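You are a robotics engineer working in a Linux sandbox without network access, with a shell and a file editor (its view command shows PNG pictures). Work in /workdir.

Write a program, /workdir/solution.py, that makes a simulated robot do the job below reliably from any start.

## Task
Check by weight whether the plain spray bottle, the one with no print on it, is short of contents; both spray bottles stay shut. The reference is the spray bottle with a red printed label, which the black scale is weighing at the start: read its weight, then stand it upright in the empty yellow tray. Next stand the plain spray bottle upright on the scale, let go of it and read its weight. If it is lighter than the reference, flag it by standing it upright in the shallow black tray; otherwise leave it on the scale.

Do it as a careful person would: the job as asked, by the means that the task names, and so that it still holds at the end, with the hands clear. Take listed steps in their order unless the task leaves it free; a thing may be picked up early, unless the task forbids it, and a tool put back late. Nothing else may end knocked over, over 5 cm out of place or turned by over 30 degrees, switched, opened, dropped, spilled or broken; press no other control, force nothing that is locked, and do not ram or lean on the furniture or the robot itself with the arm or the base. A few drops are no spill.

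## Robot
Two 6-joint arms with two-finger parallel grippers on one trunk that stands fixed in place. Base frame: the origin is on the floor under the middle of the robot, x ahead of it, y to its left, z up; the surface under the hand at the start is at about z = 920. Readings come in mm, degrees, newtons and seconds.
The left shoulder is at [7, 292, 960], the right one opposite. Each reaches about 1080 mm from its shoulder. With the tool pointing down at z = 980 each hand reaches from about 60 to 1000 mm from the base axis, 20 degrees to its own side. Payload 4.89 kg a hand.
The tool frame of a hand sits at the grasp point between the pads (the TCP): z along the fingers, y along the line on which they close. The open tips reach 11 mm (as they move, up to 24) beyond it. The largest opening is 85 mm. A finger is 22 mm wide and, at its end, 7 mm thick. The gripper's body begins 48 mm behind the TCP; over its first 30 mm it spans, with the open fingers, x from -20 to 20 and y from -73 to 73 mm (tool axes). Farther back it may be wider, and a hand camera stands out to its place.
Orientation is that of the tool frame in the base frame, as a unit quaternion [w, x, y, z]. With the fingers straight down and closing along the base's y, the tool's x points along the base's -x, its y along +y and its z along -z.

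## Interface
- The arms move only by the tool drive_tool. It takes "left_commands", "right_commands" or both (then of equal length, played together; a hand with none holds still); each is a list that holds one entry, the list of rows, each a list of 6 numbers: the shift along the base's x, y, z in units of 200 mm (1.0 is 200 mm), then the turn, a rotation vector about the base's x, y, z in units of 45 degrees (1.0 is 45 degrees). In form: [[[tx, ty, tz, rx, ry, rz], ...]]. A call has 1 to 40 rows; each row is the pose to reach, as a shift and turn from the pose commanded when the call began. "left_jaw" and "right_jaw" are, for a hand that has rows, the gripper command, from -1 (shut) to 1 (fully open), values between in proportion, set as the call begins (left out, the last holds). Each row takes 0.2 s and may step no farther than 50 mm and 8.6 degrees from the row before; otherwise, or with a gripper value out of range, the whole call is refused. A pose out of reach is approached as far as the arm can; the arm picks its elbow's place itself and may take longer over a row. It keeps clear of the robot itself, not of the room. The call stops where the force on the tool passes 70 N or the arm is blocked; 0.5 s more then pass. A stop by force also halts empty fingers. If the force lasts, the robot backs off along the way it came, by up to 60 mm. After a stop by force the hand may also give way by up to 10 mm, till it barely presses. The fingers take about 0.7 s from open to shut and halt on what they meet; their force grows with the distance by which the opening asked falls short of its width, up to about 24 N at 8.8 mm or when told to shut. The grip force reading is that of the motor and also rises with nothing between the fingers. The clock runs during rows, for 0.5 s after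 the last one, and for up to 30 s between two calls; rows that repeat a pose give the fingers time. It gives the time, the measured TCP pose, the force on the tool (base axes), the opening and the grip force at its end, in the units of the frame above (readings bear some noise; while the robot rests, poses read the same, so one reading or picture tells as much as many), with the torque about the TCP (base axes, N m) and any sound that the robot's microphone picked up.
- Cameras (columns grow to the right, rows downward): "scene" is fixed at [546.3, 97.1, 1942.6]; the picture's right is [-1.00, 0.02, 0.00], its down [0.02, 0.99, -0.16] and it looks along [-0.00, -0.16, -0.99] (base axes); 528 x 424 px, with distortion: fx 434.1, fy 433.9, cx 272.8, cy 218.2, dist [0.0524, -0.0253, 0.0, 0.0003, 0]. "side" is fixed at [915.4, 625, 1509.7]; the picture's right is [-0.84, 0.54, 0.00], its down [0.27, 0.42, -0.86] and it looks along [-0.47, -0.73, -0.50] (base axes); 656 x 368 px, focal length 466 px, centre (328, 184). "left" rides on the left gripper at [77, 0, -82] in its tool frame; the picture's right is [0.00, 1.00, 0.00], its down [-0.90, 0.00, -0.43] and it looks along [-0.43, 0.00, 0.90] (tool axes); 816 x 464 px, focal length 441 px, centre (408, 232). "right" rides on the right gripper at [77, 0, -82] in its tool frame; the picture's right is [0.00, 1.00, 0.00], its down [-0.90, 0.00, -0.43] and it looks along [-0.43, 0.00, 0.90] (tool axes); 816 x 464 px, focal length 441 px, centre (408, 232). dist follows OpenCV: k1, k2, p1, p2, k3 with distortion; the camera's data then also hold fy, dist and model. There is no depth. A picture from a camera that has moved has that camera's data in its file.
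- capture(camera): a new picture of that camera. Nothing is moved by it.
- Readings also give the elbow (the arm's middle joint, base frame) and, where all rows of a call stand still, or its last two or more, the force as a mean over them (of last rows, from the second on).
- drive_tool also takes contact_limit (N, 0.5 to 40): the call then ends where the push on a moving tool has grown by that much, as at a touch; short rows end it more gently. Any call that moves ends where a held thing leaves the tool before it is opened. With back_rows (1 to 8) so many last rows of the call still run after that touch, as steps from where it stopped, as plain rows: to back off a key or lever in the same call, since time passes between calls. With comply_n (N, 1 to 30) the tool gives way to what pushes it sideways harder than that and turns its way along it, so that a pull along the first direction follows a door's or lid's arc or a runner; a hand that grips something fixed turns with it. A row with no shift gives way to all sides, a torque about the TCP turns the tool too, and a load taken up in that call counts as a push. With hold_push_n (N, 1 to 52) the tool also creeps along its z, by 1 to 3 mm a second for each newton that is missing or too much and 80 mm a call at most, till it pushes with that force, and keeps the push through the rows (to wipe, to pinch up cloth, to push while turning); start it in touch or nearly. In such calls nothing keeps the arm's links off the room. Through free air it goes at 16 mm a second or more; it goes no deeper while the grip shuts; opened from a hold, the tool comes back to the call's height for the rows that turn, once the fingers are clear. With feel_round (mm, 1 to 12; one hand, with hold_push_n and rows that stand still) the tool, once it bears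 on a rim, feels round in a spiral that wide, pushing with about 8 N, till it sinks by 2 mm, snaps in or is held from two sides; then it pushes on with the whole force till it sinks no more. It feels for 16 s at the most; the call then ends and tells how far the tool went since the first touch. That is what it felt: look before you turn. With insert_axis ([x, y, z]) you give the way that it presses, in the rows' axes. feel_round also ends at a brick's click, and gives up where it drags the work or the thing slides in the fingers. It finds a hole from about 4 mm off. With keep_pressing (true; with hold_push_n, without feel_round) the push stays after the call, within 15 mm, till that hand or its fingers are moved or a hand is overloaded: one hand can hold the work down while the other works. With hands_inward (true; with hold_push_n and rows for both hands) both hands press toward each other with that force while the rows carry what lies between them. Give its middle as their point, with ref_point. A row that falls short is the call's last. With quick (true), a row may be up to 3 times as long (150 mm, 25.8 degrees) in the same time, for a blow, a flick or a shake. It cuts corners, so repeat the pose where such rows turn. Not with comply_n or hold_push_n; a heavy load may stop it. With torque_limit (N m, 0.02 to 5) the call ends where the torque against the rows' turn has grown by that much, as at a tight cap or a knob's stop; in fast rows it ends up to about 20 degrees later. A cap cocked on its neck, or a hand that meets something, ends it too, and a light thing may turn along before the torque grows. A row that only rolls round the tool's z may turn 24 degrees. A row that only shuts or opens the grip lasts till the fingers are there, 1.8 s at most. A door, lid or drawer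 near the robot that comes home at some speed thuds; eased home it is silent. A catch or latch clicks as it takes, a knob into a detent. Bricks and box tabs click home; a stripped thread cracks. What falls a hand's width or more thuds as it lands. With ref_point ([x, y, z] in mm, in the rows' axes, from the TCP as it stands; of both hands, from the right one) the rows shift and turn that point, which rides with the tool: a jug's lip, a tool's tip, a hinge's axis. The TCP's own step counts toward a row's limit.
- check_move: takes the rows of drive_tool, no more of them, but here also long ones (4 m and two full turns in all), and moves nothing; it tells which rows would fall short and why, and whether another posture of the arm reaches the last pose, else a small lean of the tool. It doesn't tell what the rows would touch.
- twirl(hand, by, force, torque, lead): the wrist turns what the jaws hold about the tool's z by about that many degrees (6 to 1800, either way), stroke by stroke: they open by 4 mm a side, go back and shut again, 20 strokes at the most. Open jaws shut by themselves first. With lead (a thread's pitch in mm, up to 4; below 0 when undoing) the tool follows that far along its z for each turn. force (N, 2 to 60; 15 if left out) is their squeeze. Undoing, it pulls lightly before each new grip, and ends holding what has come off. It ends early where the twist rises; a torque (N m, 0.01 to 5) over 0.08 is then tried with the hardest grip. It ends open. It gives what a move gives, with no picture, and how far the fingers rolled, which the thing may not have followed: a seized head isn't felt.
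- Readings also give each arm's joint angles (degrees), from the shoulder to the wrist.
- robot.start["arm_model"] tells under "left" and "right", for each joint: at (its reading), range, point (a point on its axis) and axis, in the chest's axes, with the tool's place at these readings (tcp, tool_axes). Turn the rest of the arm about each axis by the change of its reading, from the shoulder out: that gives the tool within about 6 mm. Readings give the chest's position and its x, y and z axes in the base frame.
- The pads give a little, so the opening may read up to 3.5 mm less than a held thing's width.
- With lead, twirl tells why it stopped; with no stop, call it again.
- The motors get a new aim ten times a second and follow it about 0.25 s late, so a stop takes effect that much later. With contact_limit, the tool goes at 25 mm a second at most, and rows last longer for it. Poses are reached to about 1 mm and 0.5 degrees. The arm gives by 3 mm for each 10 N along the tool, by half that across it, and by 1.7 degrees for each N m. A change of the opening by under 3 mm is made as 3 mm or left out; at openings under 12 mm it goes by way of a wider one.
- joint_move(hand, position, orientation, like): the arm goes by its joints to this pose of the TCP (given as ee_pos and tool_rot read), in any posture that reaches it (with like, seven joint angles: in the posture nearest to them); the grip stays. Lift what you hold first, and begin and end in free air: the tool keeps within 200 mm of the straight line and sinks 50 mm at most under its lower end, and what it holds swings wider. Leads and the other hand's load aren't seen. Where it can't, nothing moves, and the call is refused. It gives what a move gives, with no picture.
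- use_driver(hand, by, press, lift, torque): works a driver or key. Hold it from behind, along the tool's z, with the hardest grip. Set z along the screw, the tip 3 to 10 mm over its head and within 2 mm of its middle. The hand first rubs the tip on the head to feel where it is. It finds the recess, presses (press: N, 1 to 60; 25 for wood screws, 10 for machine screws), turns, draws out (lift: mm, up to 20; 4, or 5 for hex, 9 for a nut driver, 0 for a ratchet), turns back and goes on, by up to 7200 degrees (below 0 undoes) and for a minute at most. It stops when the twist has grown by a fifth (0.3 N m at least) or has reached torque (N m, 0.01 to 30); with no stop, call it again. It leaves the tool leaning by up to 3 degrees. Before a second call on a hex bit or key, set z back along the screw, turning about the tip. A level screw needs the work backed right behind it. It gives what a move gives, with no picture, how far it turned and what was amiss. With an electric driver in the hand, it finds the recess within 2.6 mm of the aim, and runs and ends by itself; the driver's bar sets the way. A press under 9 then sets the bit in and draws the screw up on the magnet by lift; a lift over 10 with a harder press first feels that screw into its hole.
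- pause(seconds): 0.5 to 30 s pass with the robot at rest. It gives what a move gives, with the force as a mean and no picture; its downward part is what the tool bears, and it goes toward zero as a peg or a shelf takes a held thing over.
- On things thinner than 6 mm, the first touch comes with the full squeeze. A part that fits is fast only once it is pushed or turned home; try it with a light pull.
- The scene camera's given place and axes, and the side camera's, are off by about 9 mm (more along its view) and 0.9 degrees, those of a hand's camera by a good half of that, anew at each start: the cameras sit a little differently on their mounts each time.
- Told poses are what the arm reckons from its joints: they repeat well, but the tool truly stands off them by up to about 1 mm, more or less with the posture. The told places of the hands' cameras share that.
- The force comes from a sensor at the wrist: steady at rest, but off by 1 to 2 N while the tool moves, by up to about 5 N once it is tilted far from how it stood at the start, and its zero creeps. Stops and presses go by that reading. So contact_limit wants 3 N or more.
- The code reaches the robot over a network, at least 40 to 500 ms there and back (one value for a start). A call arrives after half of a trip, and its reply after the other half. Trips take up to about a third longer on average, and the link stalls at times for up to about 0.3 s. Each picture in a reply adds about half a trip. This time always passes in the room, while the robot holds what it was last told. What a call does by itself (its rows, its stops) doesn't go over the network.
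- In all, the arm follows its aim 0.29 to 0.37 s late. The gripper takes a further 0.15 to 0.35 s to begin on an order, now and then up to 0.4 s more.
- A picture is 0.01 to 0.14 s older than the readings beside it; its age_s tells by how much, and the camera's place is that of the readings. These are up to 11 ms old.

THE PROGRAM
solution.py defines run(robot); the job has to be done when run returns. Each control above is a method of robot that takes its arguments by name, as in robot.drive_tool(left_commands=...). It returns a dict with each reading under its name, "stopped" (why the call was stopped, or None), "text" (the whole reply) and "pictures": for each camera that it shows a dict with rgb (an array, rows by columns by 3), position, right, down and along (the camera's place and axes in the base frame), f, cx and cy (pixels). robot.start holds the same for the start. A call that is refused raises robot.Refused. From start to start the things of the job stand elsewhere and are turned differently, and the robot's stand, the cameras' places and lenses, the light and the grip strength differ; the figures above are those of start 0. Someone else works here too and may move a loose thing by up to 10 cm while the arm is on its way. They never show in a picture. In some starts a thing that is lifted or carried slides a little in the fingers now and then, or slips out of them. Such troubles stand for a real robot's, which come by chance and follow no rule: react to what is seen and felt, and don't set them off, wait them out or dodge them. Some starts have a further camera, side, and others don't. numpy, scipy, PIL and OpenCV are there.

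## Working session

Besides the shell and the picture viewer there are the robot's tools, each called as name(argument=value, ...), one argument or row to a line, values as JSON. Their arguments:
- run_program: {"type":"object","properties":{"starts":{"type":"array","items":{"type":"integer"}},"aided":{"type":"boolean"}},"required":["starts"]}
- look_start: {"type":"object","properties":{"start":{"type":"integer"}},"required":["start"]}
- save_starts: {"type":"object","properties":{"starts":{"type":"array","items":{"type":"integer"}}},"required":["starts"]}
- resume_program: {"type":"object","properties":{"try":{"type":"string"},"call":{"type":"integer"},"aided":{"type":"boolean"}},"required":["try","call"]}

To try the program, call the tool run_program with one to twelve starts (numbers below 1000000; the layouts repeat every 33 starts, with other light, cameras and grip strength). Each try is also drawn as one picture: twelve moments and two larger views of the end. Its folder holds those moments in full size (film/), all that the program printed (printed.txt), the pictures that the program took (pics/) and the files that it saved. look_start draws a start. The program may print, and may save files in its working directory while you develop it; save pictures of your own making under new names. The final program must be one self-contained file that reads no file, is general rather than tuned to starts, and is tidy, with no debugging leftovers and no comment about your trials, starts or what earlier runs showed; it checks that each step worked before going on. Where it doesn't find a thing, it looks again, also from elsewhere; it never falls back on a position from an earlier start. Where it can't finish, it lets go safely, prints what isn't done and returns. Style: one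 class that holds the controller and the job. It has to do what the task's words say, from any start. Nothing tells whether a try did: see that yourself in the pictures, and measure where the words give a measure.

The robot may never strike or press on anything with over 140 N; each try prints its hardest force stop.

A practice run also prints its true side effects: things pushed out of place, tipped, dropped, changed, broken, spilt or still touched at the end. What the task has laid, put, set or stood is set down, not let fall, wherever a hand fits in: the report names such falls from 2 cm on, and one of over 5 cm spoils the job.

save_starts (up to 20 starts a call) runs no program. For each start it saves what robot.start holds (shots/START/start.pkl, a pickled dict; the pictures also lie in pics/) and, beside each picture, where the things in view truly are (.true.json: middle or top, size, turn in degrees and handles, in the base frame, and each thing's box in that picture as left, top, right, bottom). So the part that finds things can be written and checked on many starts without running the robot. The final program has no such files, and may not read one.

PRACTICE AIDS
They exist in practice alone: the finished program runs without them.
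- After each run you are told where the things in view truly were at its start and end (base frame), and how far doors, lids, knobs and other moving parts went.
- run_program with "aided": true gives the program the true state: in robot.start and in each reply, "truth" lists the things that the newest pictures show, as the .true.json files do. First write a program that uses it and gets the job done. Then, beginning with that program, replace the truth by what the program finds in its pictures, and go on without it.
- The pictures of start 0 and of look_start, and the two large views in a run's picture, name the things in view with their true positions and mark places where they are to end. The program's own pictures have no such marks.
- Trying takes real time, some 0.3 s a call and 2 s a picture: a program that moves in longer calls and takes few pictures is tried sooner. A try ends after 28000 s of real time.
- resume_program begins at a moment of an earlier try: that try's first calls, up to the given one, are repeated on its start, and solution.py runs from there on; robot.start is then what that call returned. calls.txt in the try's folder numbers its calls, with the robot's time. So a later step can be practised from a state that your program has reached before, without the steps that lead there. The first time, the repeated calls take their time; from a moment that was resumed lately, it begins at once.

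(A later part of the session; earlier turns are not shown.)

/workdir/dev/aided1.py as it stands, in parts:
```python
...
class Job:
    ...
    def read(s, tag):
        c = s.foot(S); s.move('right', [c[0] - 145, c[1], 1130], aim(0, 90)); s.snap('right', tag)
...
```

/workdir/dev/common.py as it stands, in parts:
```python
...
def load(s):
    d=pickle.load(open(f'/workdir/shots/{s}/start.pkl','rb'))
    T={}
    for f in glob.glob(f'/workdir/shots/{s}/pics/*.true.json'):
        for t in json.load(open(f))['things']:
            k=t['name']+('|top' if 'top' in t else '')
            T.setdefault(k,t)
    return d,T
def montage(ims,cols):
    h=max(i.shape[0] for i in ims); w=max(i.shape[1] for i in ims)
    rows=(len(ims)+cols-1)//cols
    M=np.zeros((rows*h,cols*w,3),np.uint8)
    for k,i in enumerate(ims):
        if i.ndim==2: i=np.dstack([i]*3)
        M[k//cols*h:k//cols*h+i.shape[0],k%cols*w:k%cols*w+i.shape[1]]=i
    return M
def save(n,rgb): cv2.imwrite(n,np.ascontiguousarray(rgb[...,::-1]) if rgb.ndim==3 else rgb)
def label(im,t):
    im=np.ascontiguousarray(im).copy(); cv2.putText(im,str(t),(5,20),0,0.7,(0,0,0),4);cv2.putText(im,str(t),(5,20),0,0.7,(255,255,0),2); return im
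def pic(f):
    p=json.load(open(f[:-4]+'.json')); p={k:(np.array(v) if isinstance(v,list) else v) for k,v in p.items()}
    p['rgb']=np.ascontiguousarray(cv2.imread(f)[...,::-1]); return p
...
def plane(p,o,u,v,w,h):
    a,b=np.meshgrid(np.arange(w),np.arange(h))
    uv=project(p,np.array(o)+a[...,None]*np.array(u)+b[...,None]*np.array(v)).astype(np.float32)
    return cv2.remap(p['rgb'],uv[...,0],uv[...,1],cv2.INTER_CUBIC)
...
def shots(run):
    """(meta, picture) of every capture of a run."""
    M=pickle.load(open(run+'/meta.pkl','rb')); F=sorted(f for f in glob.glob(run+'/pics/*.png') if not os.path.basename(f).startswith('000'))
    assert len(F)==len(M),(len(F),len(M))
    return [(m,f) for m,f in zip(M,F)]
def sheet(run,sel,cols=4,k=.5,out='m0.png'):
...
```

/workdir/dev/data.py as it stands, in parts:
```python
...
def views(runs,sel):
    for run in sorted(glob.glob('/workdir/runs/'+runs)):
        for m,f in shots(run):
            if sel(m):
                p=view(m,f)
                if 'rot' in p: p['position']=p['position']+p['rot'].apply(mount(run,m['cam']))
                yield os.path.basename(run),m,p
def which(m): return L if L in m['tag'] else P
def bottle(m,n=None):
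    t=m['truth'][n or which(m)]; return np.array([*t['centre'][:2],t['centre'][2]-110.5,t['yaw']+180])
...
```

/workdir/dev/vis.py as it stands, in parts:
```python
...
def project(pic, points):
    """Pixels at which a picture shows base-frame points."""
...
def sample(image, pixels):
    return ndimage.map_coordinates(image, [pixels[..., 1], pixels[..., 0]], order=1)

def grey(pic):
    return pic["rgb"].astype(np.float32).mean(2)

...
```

View /workdir/dev/m0.png

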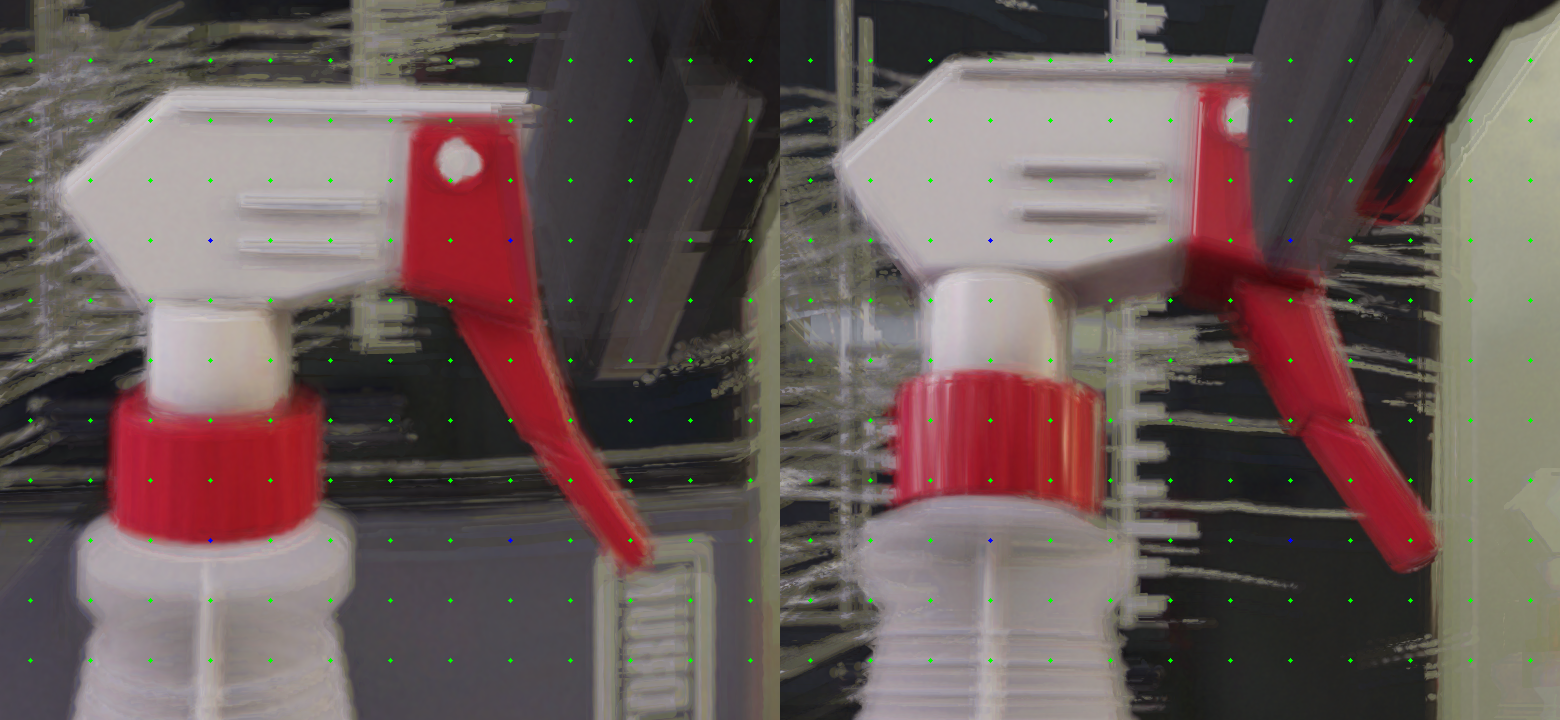

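```bash
cd /workdir/dev; cat >> vis.py <<'EOF'

def drum(radius, low, high):
    turn = np.linspace(0, 2 * np.pi, 20, endpoint=False)
    return np.array([(radius * np.cos(a), radius * np.sin(a), z) for a in turn for z in (low, high)])

def slab(outline, near, far):
    return np.array([(u, v, z) for u, z in outline for v in (near, far)], float)

CHEEK = ((31.5, 245), (52, 241), (50, 270), (33, 271))
SPRAYER = (
    (drum(16.8, 203.5, 225), True),
    (slab(CHEEK, 10.5, 12.5), True),
    (slab(CHEEK, -12.5, -10.5), True),
    (slab(((31.5, 244), (52, 238), (52, 249), (31.5, 247)), -12.5, 12.5), True),
    (slab(((42, 241), (53, 238), (59.5, 219), (53.5, 218)), -6, 6), True),
    (slab(((53.5, 218), (59.5, 219), (72.5, 199), (69.5, 196.5)), -6, 6), True),
    (slab(((58, 252), (75, 252), (75, 270), (58, 270)), -9, 9), True),
    (drum(21, 190, 203.5), False),
    (drum(11.3, 225, 241), False),
    (slab(((-11, 241), (12, 241), (31, 246), (31, 274), (-7, 274), (-23, 258)), -11, 11), False),
    (slab(((31, 247), (57, 250), (57, 274), (31, 274)), -10.5, 10.5), False),
)
FINGER = np.array([(x, y, z) for x in (-12, 12) for y, z in ((-0.5, 12), (8.5, 12), (-0.5, -28), (9, -8), (22, -28))])

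def redness(pic):
    r, g, b = np.moveaxis(pic["rgb"].astype(np.float32), 2, 0)
    return np.clip(((r - np.maximum(g, b) - np.maximum(g - b, 0)) / (r + 15) - 0.2) / 0.25, 0, 1)

def fill(canvas, pixels, value):
    hull = cv2.convexHull(np.round(np.clip(pixels, -2000, 3000) * 16).astype(np.int32))
    cv2.fillConvexPoly(canvas, hull, value, cv2.LINE_8, 4)

def way(heading):
    return np.array([np.cos(np.radians(heading)), np.sin(np.radians(heading)), 0])

def upright(pose):
    return pose[:3], Rotation.from_euler("z", pose[3], degrees=True).as_matrix()

def sprayer_match(pic, guess, reach, placing=upright):
    """Returns a function that tells how well a bottle's pose near the guess explains the red in the picture."""
    corners = np.vstack([part for part, _ in SPRAYER])
    ends = np.cumsum([len(part) for part, _ in SPRAYER])[:-1]
    middles = np.array([part.mean(0) for part, _ in SPRAYER])
    foot, axes = placing(guess)
    depth = max((foot + axes @ middles[0] - pic["position"]) @ pic["along"], 60)
    zoom = 2.0 * depth / pic["f"]
    outline = project(pic, foot + corners @ axes.T) * zoom
    origin = outline.min(0) - 2 * reach
    size = np.minimum(outline.max(0) + 2 * reach - origin, 700).astype(int)
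    shift = np.array([[zoom, 0, -origin[0]], [0, zoom, -origin[1]]])
    seen = cv2.warpAffine(np.ones_like(pic["red"]), shift, size)
    if "tcp" in pic:
        for side in (-1, 1):
            finger = pic["tcp"] + pic["rot"].apply((FINGER + (0, pic["opening"] / 2, 0)) * (1, side, 1))
            fill(seen, project(pic, finger) * zoom - origin, 0)
    red = cv2.warpAffine(pic["red"], shift, size)
    gain = seen * (2 * red - 1)

    def match(pose, judge=False):
        foot, axes = placing(pose)
        parts = np.split(project(pic, foot + corners @ axes.T) * zoom - origin, ends)
        drawn = np.zeros(seen.shape, np.uint8)
        for k in np.argsort(-np.linalg.norm(foot + middles @ axes.T - pic["position"], axis=1)):
            fill(drawn, parts[k], int(SPRAYER[k][1]))
        if not judge:
            return float(gain[drawn > 0].sum()) / 4000
        around = cv2.dilate(drawn, np.ones((31, 31), np.uint8))
        return 2 * (seen * red * drawn).sum() / max((seen * (drawn + red * around)).sum(), 3000)
    return match

def climb(score, start, steps, rounds):
    """The nearest top of a score, by Nelder and Mead from these first steps."""
    steps = np.array(steps, float)
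    found = optimize.minimize(lambda a: -score(start + a @ steps), np.zeros(len(steps)), method="Nelder-Mead",
                              options=dict(initial_simplex=np.eye(len(steps) + 1, len(steps), -1), maxfev=rounds,
                                           xatol=0.02, fatol=1e-3))
    return start + found.x @ steps

def fit_bottle(pic, guess, stiff=0.002):
    pose = np.array(guess, float)
    ray = pose[:3] + (0, 0, 225) - pic["position"]
    ray /= np.linalg.norm(ray)
    side = np.cross(ray, (0, 0, 1)); side /= np.linalg.norm(side)
    steps = np.array([(*ray * 2, 0), (*side, 0), (*np.cross(side, ray), 0), (0, 0, 0, 2.5)])
    match = sprayer_match(pic, pose, 35)
    for size in (5, 2, -1):
        pose = climb(lambda p: match(p) - stiff * (p[2] - guess[2]) ** 2, pose, steps * size, 120)
    return pose, match(pose, True)
EOF
cat > t2.py <<'EOF'
from data import *
import time,sys
rng=np.random.default_rng(0)
for tag in ('seek','far','near85','near40','near0','grip','left'):
    E=[];t=time.time()
    for r,m,p in views(sys.argv[1],lambda m:m['tag'].startswith(tag) and m['cam']=='right'):
        if m['truth'][which(m)]['tilt']>3: continue
        b=bottle(m); p['red']=vis.redness(p); g=b+rng.normal(size=4)*[4,4,0,6]
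        q,s=vis.fit_bottle(p,g,float(sys.argv[2])); h=p['rot'].apply([0,1,0]); e=q-b
        E.append([e[:2]@[h[1],-h[0]],e[:2]@h[:2],e[2],e[3],s])
    E=np.array(E); print(tag,len(E),'mean',E.mean(0).round(2),'std',E.std(0).round(2),'minq',E[:,4].min().round(2),round((time.time()-t)/len(E),2))
EOF
python t2.py '010*' 0.002; python t2.py '010*' 0.02
```

```text
seek 5 mean [ 8.85 -1.06 -2.52 -8.61  0.88] std [1.73 0.81 1.48 1.01 0.01] minq 0.87 0.29
far 15 mean [ 4.16  0.86 -0.71  1.82  0.9 ] std [2.03 1.14 0.98 1.68 0.01] minq 0.88 0.07
near85 15 mean [ 4.06  1.39 -0.11  1.67  0.85] std [1.79 0.96 0.74 2.5  0.01] minq 0.83 0.07
near40 15 mean [4.74 1.72 0.21 3.03 0.89] std [1.7  1.13 0.78 1.34 0.01] minq 0.88 0.07
near0 15 mean [3.28 1.36 0.05 7.22 0.91] std [ 0.93  1.15  0.78 11.27  0.02] minq 0.89 0.08
grip 15 mean [4.53 0.34 0.67 3.95 0.9 ] std [1.38 0.9  0.89 1.87 0.04] minq 0.84 0.07
left 14 mean [5.17 1.02 0.16 3.18 0.85] std [1.96 0.87 0.93 2.3  0.02] minq 0.79 0.07
seek 5 mean [ 4.37 -1.48 -0.67 -9.3   0.87] std [4.68 0.74 0.09 0.96 0.01] minq 0.86 0.26
far 15 mean [ 3.1   0.72 -0.37  2.28  0.9 ] std [2.05 1.18 0.57 1.88 0.01] minq 0.88 0.07
near85 15 mean [ 4.45  1.4  -0.06  2.06  0.84] std [1.54 0.97 0.34 2.29 0.01] minq 0.84 0.07
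near40 15 mean [ 4.19  1.55 -0.02  2.93  0.89] std [1.39 0.96 0.18 1.45 0.01] minq 0.88 0.06
near0 15 mean [3.39 1.36 0.11 7.28 0.91] std [ 0.55  1.16  0.3  11.41  0.02] minq 0.88 0.07
grip 15 mean [ 3.79 -0.04  0.18  3.86  0.89] std [0.8  0.74 0.19 1.58 0.04] minq 0.84 0.07
left 14 mean [ 4.9   1.   -0.03  3.08  0.85] std [1.59 0.93 0.28 1.74 0.02] minq 0.79 0.07
```

```bash
cd /workdir/dev; cat > t3.py <<'EOF'
from data import *
V=[]
for r,m,p in views('010*',lambda m:m['tag'].split()[0] in('seek','far','near85','near40','near0') and m['cam']=='right' or m['tag'].split()[0]=='placed'):
    if m['truth'][which(m)]['tilt']>3: continue
    p['red']=vis.redness(p); V.append((p,bottle(m),m['tag'].split()[0]))
x=dict(du=1.2,r=16.5,z0=203.5,z1=225,cu0=31,cu1=51,cu2=49,cu3=32,cz0=245,cz1=270,cw=12.5,lz0=243,lz1=238,a0=41,a1=52,b0=53,b1=59,bz=218,t0=69,t0z=196.5,t1=72,t1z=199,lw=6,n0=58,n1=74,nz0=252,nz1=270,nw=9,br=21,sr=11.3,dy=0)
def build(x):
    g=type('G',(),x); s=vis.slab; d=vis.drum
    C=((g.cu0,g.cz0),(g.cu1,g.cz0),(g.cu2,g.cz1),(g.cu3,g.cz1))
    return ((d(g.r,g.z0,g.z1),1),(s(C,10.5,g.cw),1),(s(C,-g.cw,-10.5),1),(s(((g.cu0,g.lz0),(g.cu1,g.lz1),(g.cu1,249),(g.cu0,247)),-g.cw,g.cw),1),
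     (s(((g.a0,241),(g.a1,238),(g.b1,g.bz),(g.b0,g.bz)),-g.lw,g.lw),1),(s(((g.b0,g.bz),(g.b1,g.bz),(g.t1,g.t1z),(g.t0,g.t0z)),-g.lw,g.lw),1),
     (s(((g.n0,g.nz0),(g.n1,g.nz0),(g.n1,g.nz1),(g.n0,g.nz1)),-g.nw,g.nw),1),(d(g.br,190,g.z0),0),(d(g.sr,g.z1,241),0),
     (s(((-11,241),(12,241),(g.cu0,246),(g.cu0,274),(-7,274),(-23,258)),-10.5,10.5),0),(s(((g.cu0,247),(g.n0,250),(g.n0,274),(g.cu0,274)),-10.5,10.5),0))
off=[np.zeros(4) for v in V]
def tot(x):
    vis.SPRAYER=build(x); return sum(vis.sprayer_match(p,b,12)(b+np.r_[x['du']*way(b[3]),x['dy']]+o) for (p,b,t),o in zip(V,off))
best=tot(x)
for st in (1,1,.5,.5):
    for k in x:
        for sg in (1,-1):
            while True:
                y={**x,k:x[k]+sg*st}; v=tot(y)
                if v<=best: break
                x,best=y,v
    print(round(best,2))
print(x)
EOF
time python t3.py
```

```text
76.5
77.97
78.66
78.72
{'du': 0.19999999999999996, 'r': 16.0, 'z0': 203.5, 'z1': 223, 'cu0': 32, 'cu1': 51.5, 'cu2': 47.0, 'cu3': 34, 'cz0': 245.5, 'cz1': 269.5, 'cw': 4.0, 'lz0': 243.5, 'lz1': 235.0, 'a0': 38.5, 'a1': 53.5, 'b0': 52.5, 'b1': 60.0, 'bz': 218, 't0': 70, 't0z': 196.5, 't1': 72, 't1z': 200, 'lw': 5, 'n0': 53.5, 'n1': 69.5, 'nz0': 257.5, 'nz1': 269.5, 'nw': 7.5, 'br': 18, 'sr': 11.3, 'dy': 0}
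real	0m27.495s
user	0m27.028s
sys	0m0.520s
```

```bash
cd /workdir/dev; python - <<'EOF'
s=open('vis.py').read()
a=s.index('CHEEK ='); b=s.index('def redness')
s=s[:a]+'''CHEEK = ((32, 245), (51, 245), (47.5, 269.5), (34, 269.5))
SPRAYER = (
    (drum(16.1, 203.5, 223.3), True),
    (slab(CHEEK, 10, 11), True),
    (slab(CHEEK, -11, -10), True),
    (slab(((32, 243.5), (52, 237), (51, 249), (32, 247)), -10, 10), True),
    (slab(((40, 241), (53, 238), (59.5, 218), (52.5, 218)), -5, 5), True),
    (slab(((52.5, 218), (59.5, 218), (72, 200), (69.5, 196.5)), -5, 5), True),
    (slab(((56, 255), (70, 255), (70, 269.5), (56, 269.5)), -7.5, 7.5), True),
    (drum(19, 190, 203.5), False),
    (drum(11.3, 223.3, 241), False),
    (slab(((-11, 241), (12, 241), (32, 246), (32, 274), (-7, 274), (-23, 258)), -10, 10), False),
    (slab(((32, 247), (56, 250), (56, 274), (32, 274)), -10, 10), False),
)
FINGER = np.array([(x, y, z) for x in (-12, 12) for y, z in ((-0.5, 12), (8.5, 12), (-0.5, -28), (9, -8), (22, -28))])

'''+s[b:]
s=s.replace("(FINGER + (0, pic[\"opening\"] / 2, 0))","(FINGER + (0, pic[\"opening\"] / 2, 13 * (1 - (pic[\"opening\"] / 86) ** 2)))")
s=s.replace("        if not judge:","        if judge == 2:\n            return np.dstack([red, drawn * .8, 1 - seen])\n        if not judge:")
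open('vis.py','w').write(s)
EOF
python t2.py '010*' 0.004; python -c "
from data import *
ims=[]
for r,m,p in views('010_start21',lambda m:m['tag'].split()[0] in('seek','far','near85','near40','near0','lift','placed','left') and m['cam']!='scene'):
    p['red']=vis.redness(p); q,s=vis.fit_bottle(p,bottle(m),.002)
    im=(vis.sprayer_match(p,q,8)(q,2)*255).astype(np.uint8)[::-1,::-1]; ims.append(label(cv2.resize(im,None,fx=220/max(im.shape),fy=220/max(im.shape)),m['tag'][:6]+' %.2f'%s))
save('m0.png',montage(ims,8))"
```

```text
seek 5 mean [ 3.27 -1.09 -0.31 -3.94  0.9 ] std [3.7  0.77 0.61 1.33 0.01] minq 0.89 0.25
far 15 mean [1.23 0.68 0.41 3.45 0.93] std [1.43 1.14 0.91 2.26 0.01] minq 0.92 0.06
near85 15 mean [-0.24  0.6  -0.33  0.09  0.92] std [1.79 0.91 0.73 2.12 0.01] minq 0.91 0.06
near40 15 mean [1.89 1.31 0.09 1.12 0.89] std [1.93 1.23 0.78 1.69 0.01] minq 0.87 0.06
near0 15 mean [1.18 1.3  0.07 5.67 0.9 ] std [ 0.85  1.26  0.67 12.35  0.03] minq 0.85 0.06
grip 15 mean [ 1.54  0.33  0.21 -3.46  0.87] std [ 0.76  0.8   0.58 19.43  0.08] minq 0.76 0.06
left 14 mean [ 0.87  0.18 -0.26  1.43  0.9 ] std [1.44 0.86 0.68 2.11 0.01] minq 0.88 0.06
```

View /workdir/dev/m0.png

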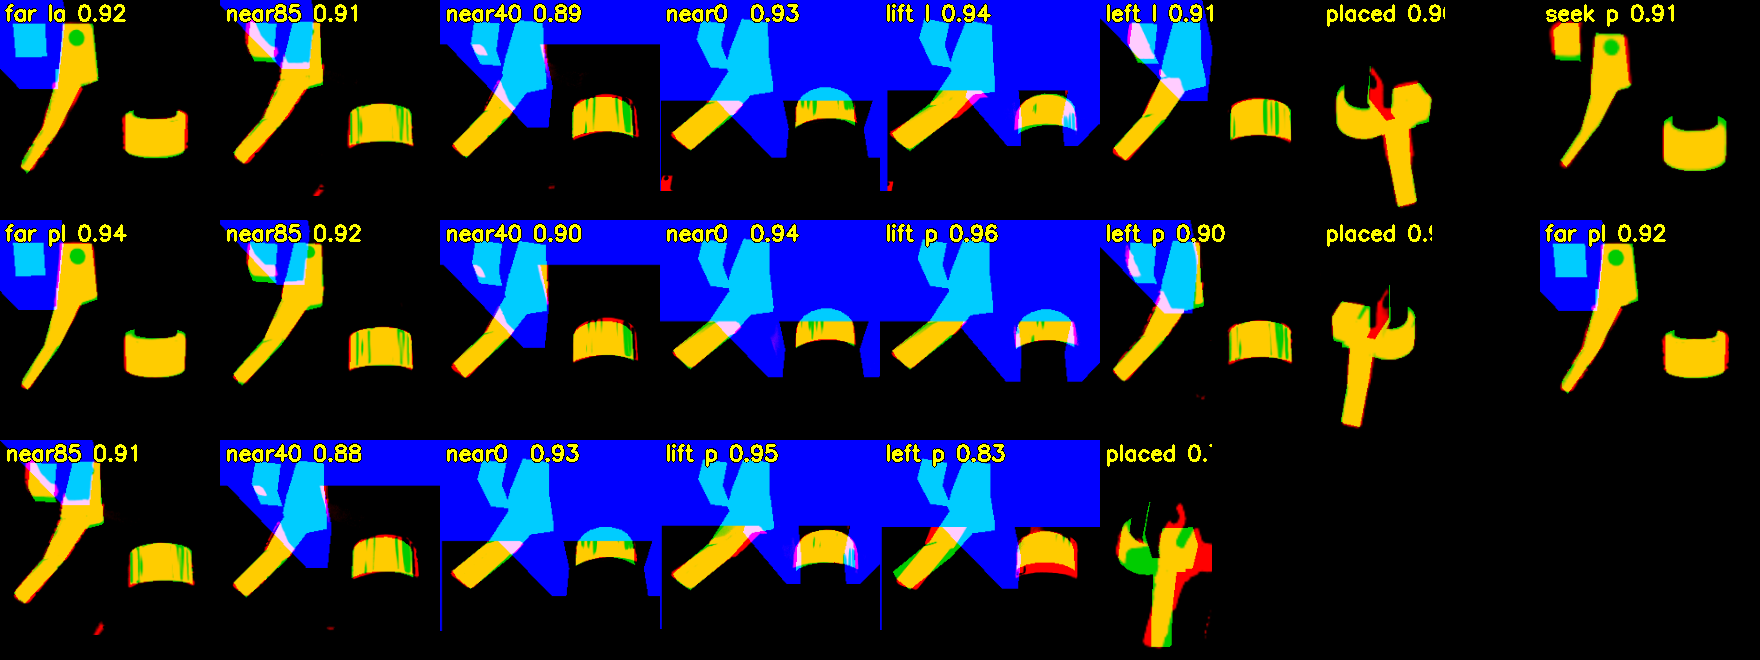

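```bash
cd /workdir/dev; python -c "
from data import *
ims=[]
for s in (27,28,21,17):
  for r,m,p in views('010_start%d'%s,lambda m:m['cam']=='left' and m['tag'].split()[0] in ('survey','hover')):
    ims.append(label(cv2.resize(p['rgb'],None,fx=.5,fy=.5,interpolation=cv2.INTER_AREA)[::-1,::-1],str(s)+m['tag'][:9]))
save('m0.png',montage(ims,4))"
```

```text
(no output)
```

View /workdir/dev/m0.png

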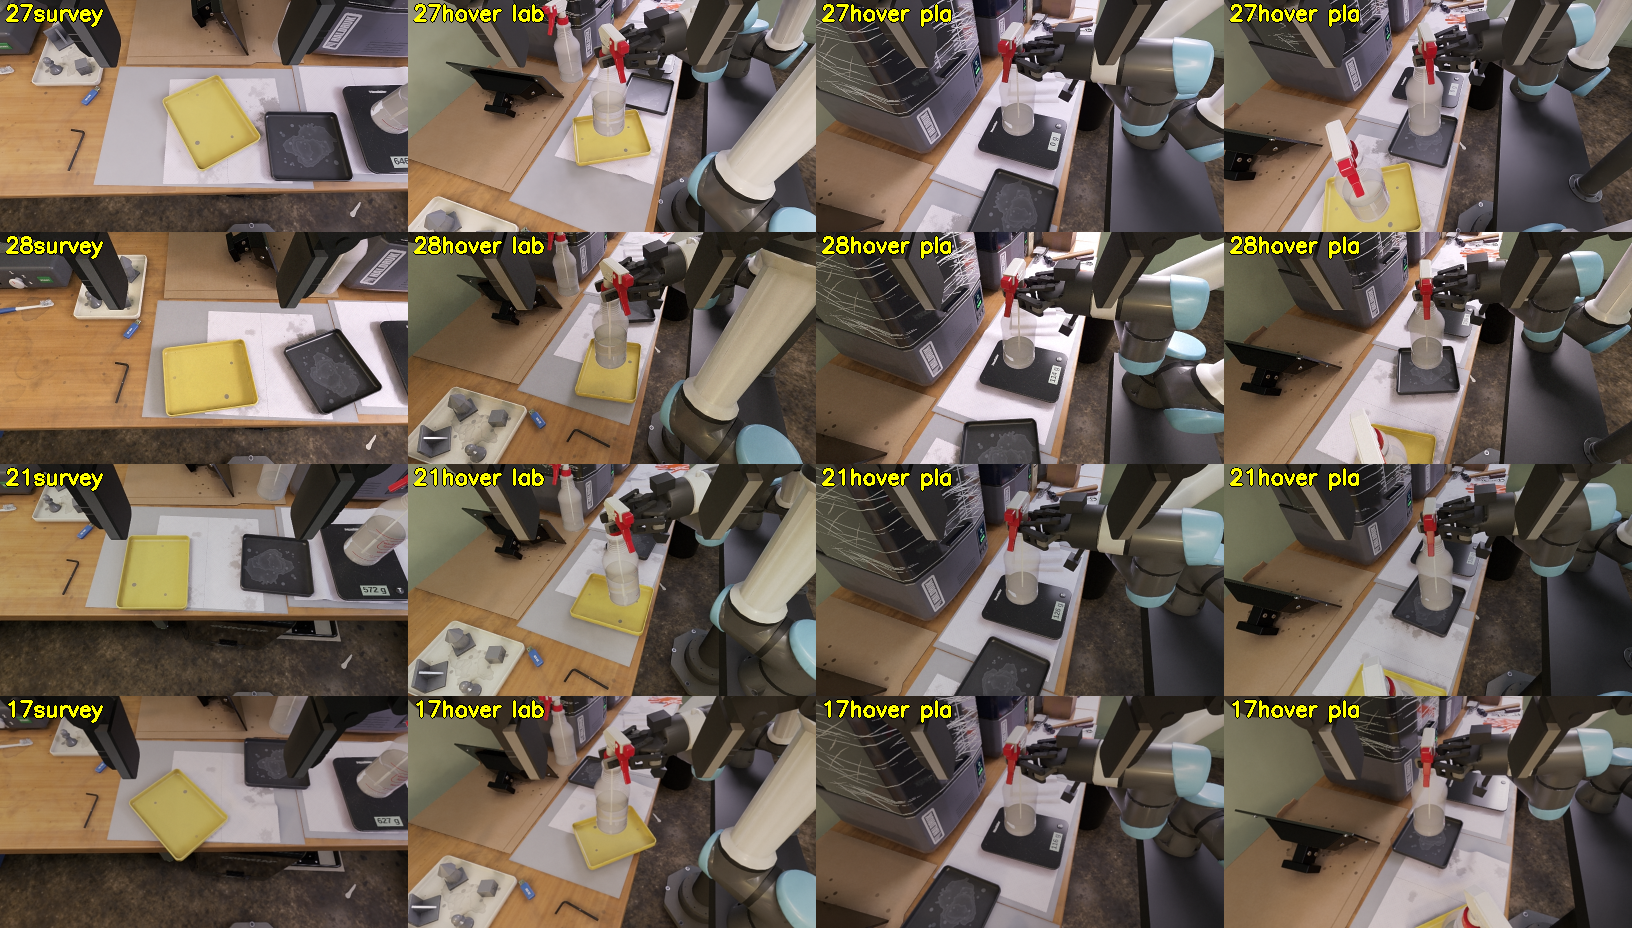

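```bash
cd /workdir/dev; python -c "
from data import *
ims=[]
for s in (27,28,32,21,17):
  V=list(views('010_start%d'%s,lambda m:m['tag'] in ('read1','read2','hover '+P,'placed '+P) and m['cam']!='scene'))
  for r,m,p in V[:4]:
    c=np.array(m['truth'][S]['centre'],float); c[2]=939; ims.append(label(plane(p,c+[-86+30,60,0],[0,-1/3,0],[-1/3,0,0],360,180),str(s)+m['tag'][:6]))
save('m0.png',montage(ims,4))"
```

```text
(no output)
```

View /workdir/dev/m0.png

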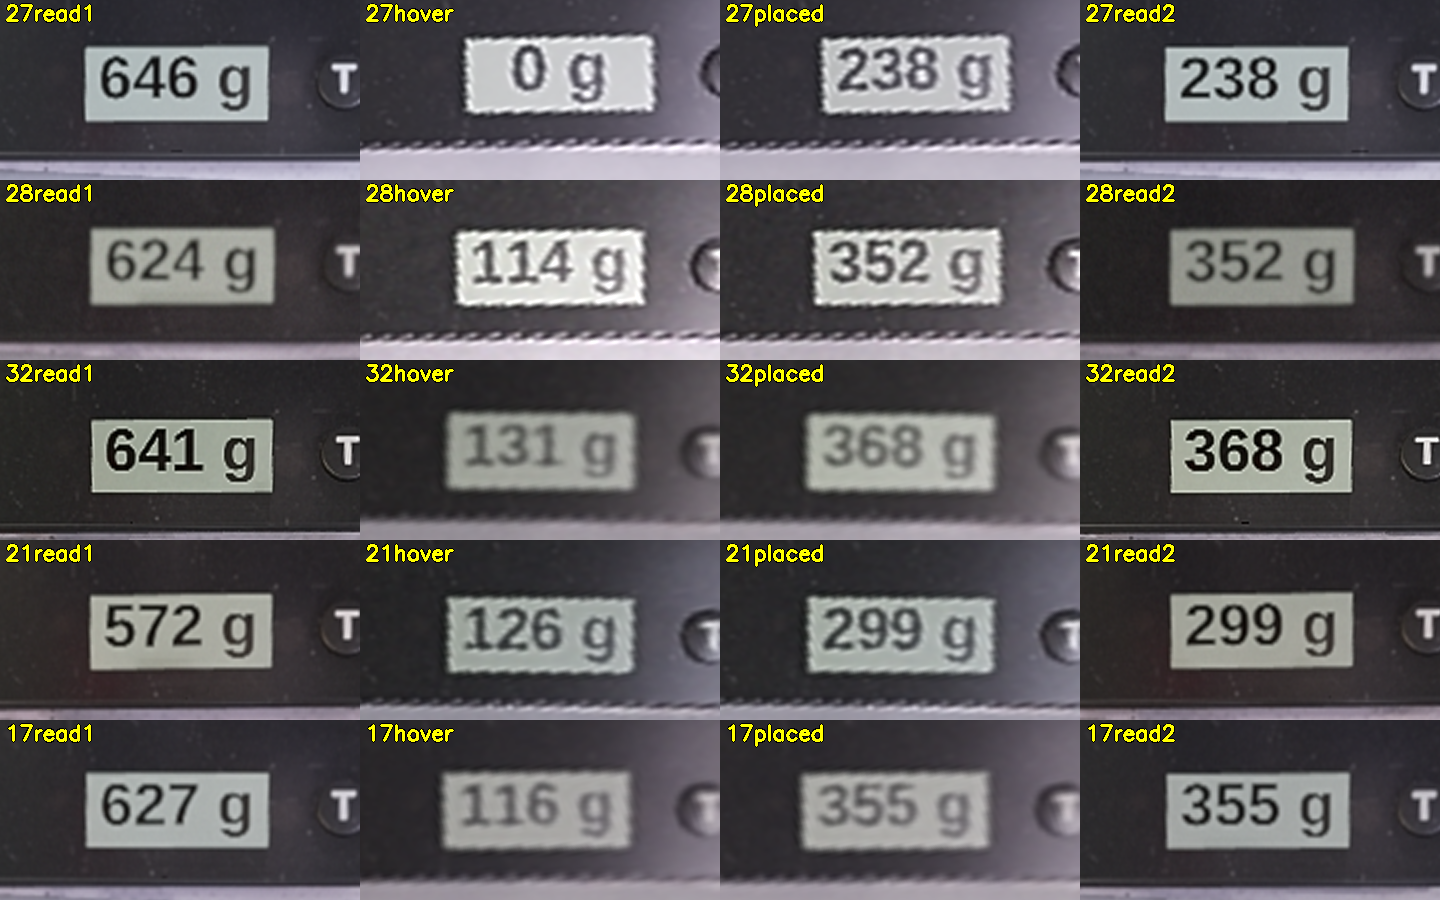

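```bash
cd /workdir/dev; cat >> vis.py <<'EOF'

Flat = __import__("collections").namedtuple("Flat", "name colour length width corner flare top floor")
SCALE = Flat("scale", "dark", 220, 170, 18, 0, 939, 938.5)
YELLOW_TRAY = Flat("yellow tray", "yellow", 200, 160, 10, 5, 942, 926.5)
BLACK_TRAY = Flat("black tray", "dark", 170, 160, 10, 5, 940, 926.5)
TABLE = 923
DISPLAY = (-86, 61, 25)
BODY = np.vstack([drum(46, -3, 140), drum(25, 140, 225)])
HEAD = slab(((-26, 200), (78, 190), (78, 278), (-26, 278)), -15, 15)

def colours(pic):
    rgb = cv2.GaussianBlur(pic["rgb"].astype(np.float32), (0, 0), 0.8)
    least = rgb.min(2)
    white = np.median(rgb[least >= np.percentile(least, 92)], 0)
    r, g, b = np.moveaxis(rgb / np.maximum(white, 20), 2, 0)
    return dict(yellow=np.clip(((g - b - abs(r - g)) / (g + 0.08) - 0.12) / 0.14, 0, 1),
                dark=np.clip((0.62 - np.maximum(r, g)) / 0.2, 0, 1))

def rounded(length, width, corner):
    turn = np.radians([a + q for q in range(0, 360, 90) for a in (1, 30, 60, 89)])
    ring = np.stack([np.cos(turn), np.sin(turn), 0 * turn], 1)
    return np.sign(ring) * (length / 2 - corner, width / 2 - corner, 0) + corner * ring

def placed(points, pose):
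    foot, axes = upright(pose)
    return foot + points @ axes.T

def solid(kind, grow=0):
    top = rounded(kind.length + 2 * grow, kind.width + 2 * grow, kind.corner + grow)
    base = rounded(kind.length + 2 * (grow - kind.flare), kind.width + 2 * (grow - kind.flare), kind.corner + grow)
    return np.vstack([top + (0, 0, kind.top - kind.floor), base + (0, 0, TABLE - kind.floor)])

def fingers(pic):
    if "tcp" not in pic:
        return []
    shift = (0, pic["opening"] / 2, 13 * (1 - (pic["opening"] / 86) ** 2))
    return [pic["tcp"] + pic["rot"].apply((FINGER + shift) * (1, side, 1)) for side in (-1, 1)]

def find_flat(pic, kind, hidden=(), near=None, debug=False):
    seen = np.ones(pic["rgb"].shape[:2], np.float32)
    for points in fingers(pic) + list(hidden):
        fill(seen, project(pic, points), 0)
    colour = colours(pic)[kind.colour]
    low, high = ((200, -640), (960, 700)) if near is None else (near[:2] - 280, near[:2] + 280)
    x, y = np.meshgrid(np.arange(low[0], high[0], 5.0), np.arange(low[1], high[1], 5.0))
    pixels = project(pic, np.stack([x, y, 0 * x + 932], -1))
    known, shown = sample(seen, pixels), sample(seen * colour, pixels)
    best, pose = -9, None
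    a, b = np.meshgrid(*[np.arange(-160, 161, 5.0)] * 2)
    for yaw in range(0, 360 if kind is SCALE else 180, 6):
        c, s, _ = way(yaw)
        u, v = a * c + b * s, b * c - a * s
        out = np.maximum(abs(u) - kind.length / 2, abs(v) - kind.width / 2)
        zones = [(out < -4, 1), ((out < -4) & (out > -22), 0.5), ((out > 4) & (out < 20), -1)]
        if kind is SCALE:
            zones.append(((abs(u - DISPLAY[0]) < 9) & (abs(v) < 26), -1))
        score = 0
        for zone, weight in zones:
            area = cv2.filter2D(known, -1, np.float32(zone / zone.sum()), borderType=cv2.BORDER_CONSTANT)
            share = cv2.filter2D(shown, -1, np.float32(zone / zone.sum()), borderType=cv2.BORDER_CONSTANT)
            score = score + weight * (share - area / 2) / np.maximum(area, 0.6)
        k = score.argmax()
        if score.flat[k] > best:
            best, pose = score.flat[k], np.array([x.flat[k], y.flat[k], kind.floor, yaw])
    best /= sum(abs(weight) for _, weight in zones) / 2
    gain = seen * (2 * colour - 1)
    body = solid(kind)

    def match(pose):
        drawn = np.zeros(seen.shape, np.uint8)
        fill(drawn, project(pic, placed(body, pose)), 1)
        return cv2.sumElems(cv2.bitwise_and(gain, gain, mask=drawn))[0] / 1000
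    for size in (5, -2):
        pose = climb(match, pose, size * np.array([(1, 0, 0, 0), (0, 1, 0, 0), (0, 0, 0, 0.6)]), 80)
    if debug:
        im = (np.dstack([colour, colour, 1 - seen]) * 120 + pic["rgb"] * .5).astype(np.uint8)
        cv2.polylines(im, [cv2.convexHull(project(pic, placed(body, pose)).astype(np.int32))], True, (255, 0, 0), 2)
        return pose, best, im
    return pose, best
EOF
cat > t4.py <<'EOF'
from data import *
import time,sys
KIND={S:vis.SCALE,Y:vis.YELLOW_TRAY,K:vis.BLACK_TRAY}
def flat(T,n): t=T[n]; return np.array([*t['centre'][:2],KIND[n].floor,t['yaw']+(90 if n==S else 0)],float)
def bot(T,n): t=T[n]; return np.array([*t['centre'][:2],t['centre'][2]-110.5,t['yaw']+180])
def hid(T,n,bottles=(L,P)):
    H=[vis.placed(x,bot(T,b)) for b in bottles if b in T for x in (vis.BODY,vis.HEAD)]
    if n==K and S in T: H.append(vis.placed(vis.solid(vis.SCALE,3),flat(T,S)))
    return H
if __name__=='__main__':
  t=time.time()
  for tag,cam,n in (('survey','right',S),('survey','right',K),('survey','left',K),('survey','left',Y),('read1','right',S),('yellow','left',Y),('hover '+L,'left',Y),('placed '+L,'left',Y),('hover '+P,'left',S),('black','left',K),('hover '+P,'left',K)):
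    o=[]
    for r,m,p in views(sys.argv[1],lambda m:m['tag']==tag and m['cam']==cam):
        T=m['truth']; f=flat(T,n)
        if tag=='hover '+P and np.linalg.norm(bot(T,P)[:2]-f[:2])>60: continue
        q,s=vis.find_flat(p,KIND[n],hid(T,n,() if (tag,n)==('survey',S) else (L,P)),None if tag=='survey' else f); e=q-f
        o.append('%4.0f %4.0f %3.0f q%.2f'%(e[0],e[1],(e[3]+90)%180-90,s))
    print('%-6s %-5s %-5s'%(tag[:6],cam,n[:5]),' |'.join(o))
  print(time.time()-t)
EOF
python t4.py '010*'
```

```text
survey right bench    5    1  -0 q0.74 |  19  213  -7 q0.79 | -32  229  87 q0.77 |  10  247  21 q0.79 |  67  233  59 q0.77Traceback (most recent call last):
  File "/workdir/dev/t4.py", line 15, in <module>
    T=m['truth']; f=flat(T,n)
                    ~~~~^^^^^
  File "/workdir/dev/t4.py", line 4, in flat
    def flat(T,n): t=T[n]; return np.array([*t['centre'][:2],KIND[n].floor,t['yaw']+(90 if n==S else 0)],float)
                     ~^^^
KeyError: 'draining tray'
```

```bash
cd /workdir/dev; python - <<'EOF'
s=open('vis.py').read()
s=s.replace("""            zones.append(((abs(u - DISPLAY[0]) < 9) & (abs(v) < 26), -1))
""","""            off = np.maximum(abs(u - DISPLAY[0]) - DISPLAY[2] / 2, abs(v) - DISPLAY[1] / 2)
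            zones += [(off < -2, -1), ((off > 3) & (off < 12), 1.5)]
""")
open('vis.py','w').write(s)
s=open('common.py').read()
s=s.replace("    return [(m,f) for m,f in zip(M,F)]","    for a,b in zip(M[-2::-1],M[::-1]): a['truth']={**b['truth'],**a['truth']}\n    return [(m,f) for m,f in zip(M,F)]")
open('common.py','w').write(s)
EOF
python t4.py '010*'
```

```text
survey right bench    5    1  -0 q0.75 |   5   -1  -0 q0.72 |   5    2  -0 q0.67 |   4   -0  -1 q0.72 |  -0    1   0 q0.66
survey right drain   -0   -2   0 q0.77 |  -5   -3  -0 q0.95 |   2    0  -0 q0.93 |   1   -1  -1 q0.96 |  -6   -2   0 q0.96
survey left  drain    1    8 -88 q0.96 |  -2   -2  -0 q0.99 |   7    2   1 q0.98 |   4    5  -0 q0.91 |  -6    2  86 q0.95
survey left  finis   -5    1  -0 q0.98 |  -3   -3  -0 q0.96 |   3    3   1 q0.98 |   0    1   1 q0.98 |  -3    1  -1 q0.98
read1  right bench    5    1  -0 q0.84 |   5   -0   0 q0.85 |   7    1  -0 q0.88 |   6   -0  -0 q0.87 |   3   -0   0 q0.89
yellow left  finis   -3    4   0 q0.96 |  -3    3  -0 q0.94 |   4   -0   1 q0.96 |   1    1   0 q0.96 |  -1    2  -1 q0.95
hover  left  finis   -3    4  -0 q0.97 |  -2    3  -0 q0.95 |   5   -0   2 q0.95 |   1    1   1 q0.96 |  -0    1  -1 q0.97
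placed left  finis   -2    6  -0 q0.97 |  -2    3   0 q0.95 |   5   -0   1 q0.94 |   1    1   0 q0.91 |  -0    2  -1 q0.97
hover  left  bench    1   -5   1 q0.81 |  -0   -7  -0 q0.83 |   7  -10   1 q0.82 |   2   -4  -0 q0.83 |   1   -5   2 q0.86
black  left  drain    0    4   1 q0.97 |  -3    3  -0 q0.99 |   5   -0   1 q0.89 |  -3   -1 -89 q0.90 |  -2    2  -0 q0.93
hover  left  drain    0    4   1 q0.96 |  -3    3  -0 q0.94 |   6   -0   1 q0.83 |   2    2   0 q0.89 |  -1    3   0 q0.95
45.51646184921265
```

```bash
cd /workdir/dev; python - <<'EOF'
s=open('vis.py').read()
s=s.replace("corner flare top floor","corner flare base top floor").replace("18, 0, 939, 938.5","18, 2, 933, 939, 938.5").replace("10, 5, 942,","10, 5, 923, 942,").replace("10, 5, 940,","10, 5, 923, 940,").replace("TABLE - kind.floor","kind.base - kind.floor")
s+='''
def display_ink(pic, scale):
    """The scale's display, squared up, at 4 px a mm: 0 for its ground, 1 for ink. None if it isn't seen whole."""
    across, along = np.meshgrid(np.arange(-220, 220) / 4, np.arange(-130, 130) / 4)
    spots = placed(np.stack([DISPLAY[0] - along, -across, 0 * along], -1), scale)
    patch = sample(grey(pic), project(pic, spots))
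    light = cv2.threshold(patch.astype(np.uint8), 0, 1, cv2.THRESH_OTSU)[1]
    for outline in cv2.findContours(light, cv2.RETR_LIST, cv2.CHAIN_APPROX_SIMPLE)[0]:
        middle, (width, height), angle = cv2.minAreaRect(outline)
        angle = (angle + 90) % 180 - 90
        if width < height:
            width, height, angle = height, width, angle % 180 - 90
        if abs(width / 4 - DISPLAY[1]) < 6 and abs(height / 4 - DISPLAY[2]) < 4:
            c, s, _ = way(angle)
            a, b = np.meshgrid(np.linspace(-0.5, 0.5, 244) * width, np.linspace(-0.5, 0.5, 100) * height)
            face = sample(patch, np.stack([a * c - b * s, a * s + b * c], -1) + middle)
            dark, ground = np.percentile(face[8:-8, 8:-8], (2, 70))
            return np.clip((ground - face) / max(ground - dark, 10), 0, 1)
    return None
'''
open('vis.py','w').write(s)
EOF
cat > t5.py <<'EOF'
from t4 import *
R={0:646,1:636,2:653,3:653,4:622,5:511,7:646,8:645,9:653,10:650,11:511,13:511,14:641,15:511,16:511,17:627,18:511,19:648,20:643,21:572,22:654,23:628,25:652,26:652,30:653,31:640,32:641,33:646,34:636,35:653,36:653,37:622,38:511,39:643}
RR={27:(646,0,238),28:(624,114,352),32:(641,131,368),21:(572,126,299),17:(627,116,355)}
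def cases():
    for s,v in R.items():
        d,T=load(s)
        if S in T: yield 'start%d'%s,v,d['pictures']['right'],flat(T,S)
    for s,v in RR.items():
        V=[x for x in views('010_start%d'%s,lambda m:m['tag'] in ('survey','read1','read2','hover '+P,'placed '+P) and m['cam']!='scene')][1:6]
        for (r,m,p),k in zip(V,(0,0,1,2,2)): yield m['tag'][:5]+str(s),v[k],p,flat(m['truth'],S)
if __name__=='__main__':
    D=[]
    for n,v,p,f in cases():
        ink=vis.display_ink(p,f)
        if ink is None: print('none',n); continue
        c=np.flatnonzero(ink[10:-10,6:-6].max(0)>.6)+6; r=np.flatnonzero(ink[6:-6,20:140].max(1)>.6)+6; D.append((n,v,ink))
        if n.startswith(('read','hover')): print(n,v,c[[0,-1]],r[[0,-1]],end='; ')
    pickle.dump(D,open('ink.pkl','wb'))
    M=np.mean([i for n,v,i in D if v>99 and '11' not in str(v)],0); save('m0.png',cv2.resize((M*255).astype(np.uint8),None,fx=3,fy=3))
EOF
python t5.py
```

```text
read127 646 [ 23 216] [14 68]; hover27 0 [ 61 175] [11 81]; read227 238 [ 22 217] [14 68]; read128 624 [ 23 215] [16 67]; hover28 114 [ 23 214] [14 69]; read228 352 [ 24 215] [17 68]; read132 641 [ 21 217] [13 69]; hover32 131 [ 25 214] [15 67]; read232 368 [ 20 218] [14 69]; read121 572 [ 23 216] [15 67]; hover21 126 [ 24 214] [13 67]; read221 299 [ 22 216] [14 67]; read117 627 [ 23 216] [16 68]; hover17 116 [ 26 212] [15 69]; read217 355 [ 23 215] [15 67]; 
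```

View /workdir/dev/m0.png

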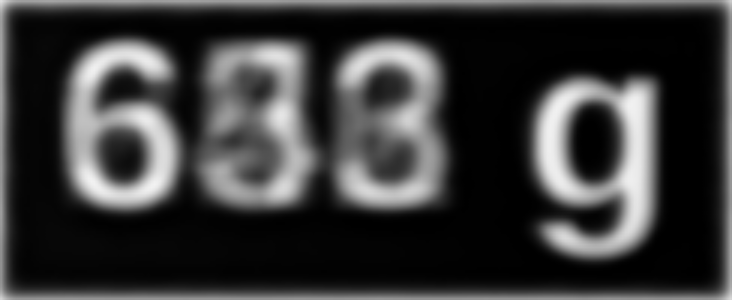

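```bash
cd /workdir/dev; cat > t6.py <<'EOF'
from t5 import *
D=pickle.load(open('ink.pkl','rb')); G={k:[] for k in range(10)}
for n,v,ink in D:
    if v>99 and '11' not in str(v) and not n.startswith(('hover','place','surve')):
        for i,c in enumerate(str(v)): x=int(round(18.5+44.3*i)); G[int(c)].append(ink[11:71,x:x+44])
print({k:len(v) for k,v in G.items()})
T=[cv2.resize(np.mean(G[k],0),(11,12),interpolation=cv2.INTER_AREA) for k in range(10)]
rows=[''.join('.-+*#'[int(round(min(v/t.max(),1)*4))] for t in T for v in t[r]) for r in range(12)]
s=open('vis.py').read()
s+='\nDIGITS = """\n'+'\n'.join(rows)+'\n"""\n'+'''
def read_display(pic, scale):
    """The grams that the display shows, or None if they can't be made out for sure."""
    ink = display_ink(pic, scale)
    if ink is None:
        return None
    strip = np.array([[".-+*#".index(mark) for mark in row] for row in DIGITS.split()], np.float32)
    glyphs = [cv2.resize(glyph, (44, 60), interpolation=cv2.INTER_CUBIC) for glyph in np.hsplit(strip, 10)]
    first = 8 + np.argmax(ink[12:70, 8:].max(0) > 0.6)
    count = int(np.clip(round(3 - (first - 22) / 22), 1, 3))
    grams = 0
    for place in range(count):
        left = round(18.5 + 22.15 * (3 - count) + 44.3 * place)
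        cell = ink[6:76, left - 7:left + 51].astype(np.float32)
        fits = np.array([cv2.matchTemplate(cell, glyph, cv2.TM_CCOEFF_NORMED).max() for glyph in glyphs])
        second, best = np.sort(fits)[-2:]
        LOG.append((best, best - second))
        if best < 0.8 or best - second < 0.03:
            return None
        grams = 10 * grams + int(fits.argmax())
    return grams
LOG = []
'''
open('vis.py','w').write(s); print('\n'.join(rows))
EOF
python t6.py; python -c "
from t5 import *
bad=0;N=0
for n,v,p,f in cases():
    k=len(vis.LOG); g=vis.read_display(p,f); N+=1
    if g!=v or min(x[1] for x in vis.LOG[k:])<.07: print(n,v,g,np.round(vis.LOG[k:],2).tolist())
print(N,np.percentile(vis.LOG,(0,10,50),axis=0))"
```

```text
{0: 2, 1: 3, 2: 15, 3: 14, 4: 14, 5: 16, 6: 37, 7: 4, 8: 4, 9: 2}
...--++-.......-++-......--+--......--+--.........-+--..--++++++-....--++--...----------...--++--.....--+--...
..+*****+-...-+*##+....-+****#*-..-+***##*-......+*#*-..-*#*****+...-****#*-..+*****##*-.-+******+..-+*****+..
.-##+--*#+..-***##+....+#*+--*#*-.+#*+-+*#*-....-*##*-..+#*-----...-*#+--**+-.------+#*-.+##---+#*-.+#*-.-*#+.
-*#*-..+#*-.-+--*#+....-+-...+#*-.-+-...+#*-...-**+#*-..+#*-.......+#*-...--.......-**-.-*#*-..+##--*#+...+#*-
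-*#+...+#*-....-*#+..........+#*-......-*#+...-**-+#*-..+#*++++-..-*#+-----.......-*#+...+**-.-+#*--*#+...+##-
-*#+...+##-....-*#+........-+#*+.....+***+-..-+*-.-#*-..+##***#*+.-*#******-......+#*-....+****#*-..*#*-..+##-
-*#+...+##-....-*#+.......-*#*-......+***+-..+*+..-#*-..+++---*##--*#*+--*#*-....-**-....-+**++**+..-*#*++*##-
-*#+...+#*-....-*#+.....-+**+-.........-+#*-+**+--+##+-.......-*#+-*#+...-##+....*#+....-*#*-..-##+..-+++-+#*-
+*#+...+#*--...-*#+....-+#*-.....----...-##++*#***###**.--....-*#+-*#+...-##+...-##-....-*#+...-*#+.......+#*-
-+#*---*#+.....-*#+-...+##+-----.-*#*-.-+##-------+##+--**+-.-+#*-.+#*-.-+#*-...+#*-....-*#*-..+##+.+*+-.-*#+.
.-*#***#*-..+***###**+-*##******-.+*#***##+.......-**-..+*#***#*+..-+#***#*+....*#+......+*#*++*#+-.-*#****+..
..-+++++-...-+++++++++.+++++++++-..-+***+-........-++-...-++*++-.....-++++-.....-+-.......-+++++-....--++--...
59 [[0.87417454 0.08562106]
 [0.91813506 0.16161036]
 [0.95246243 0.20011014]]
```

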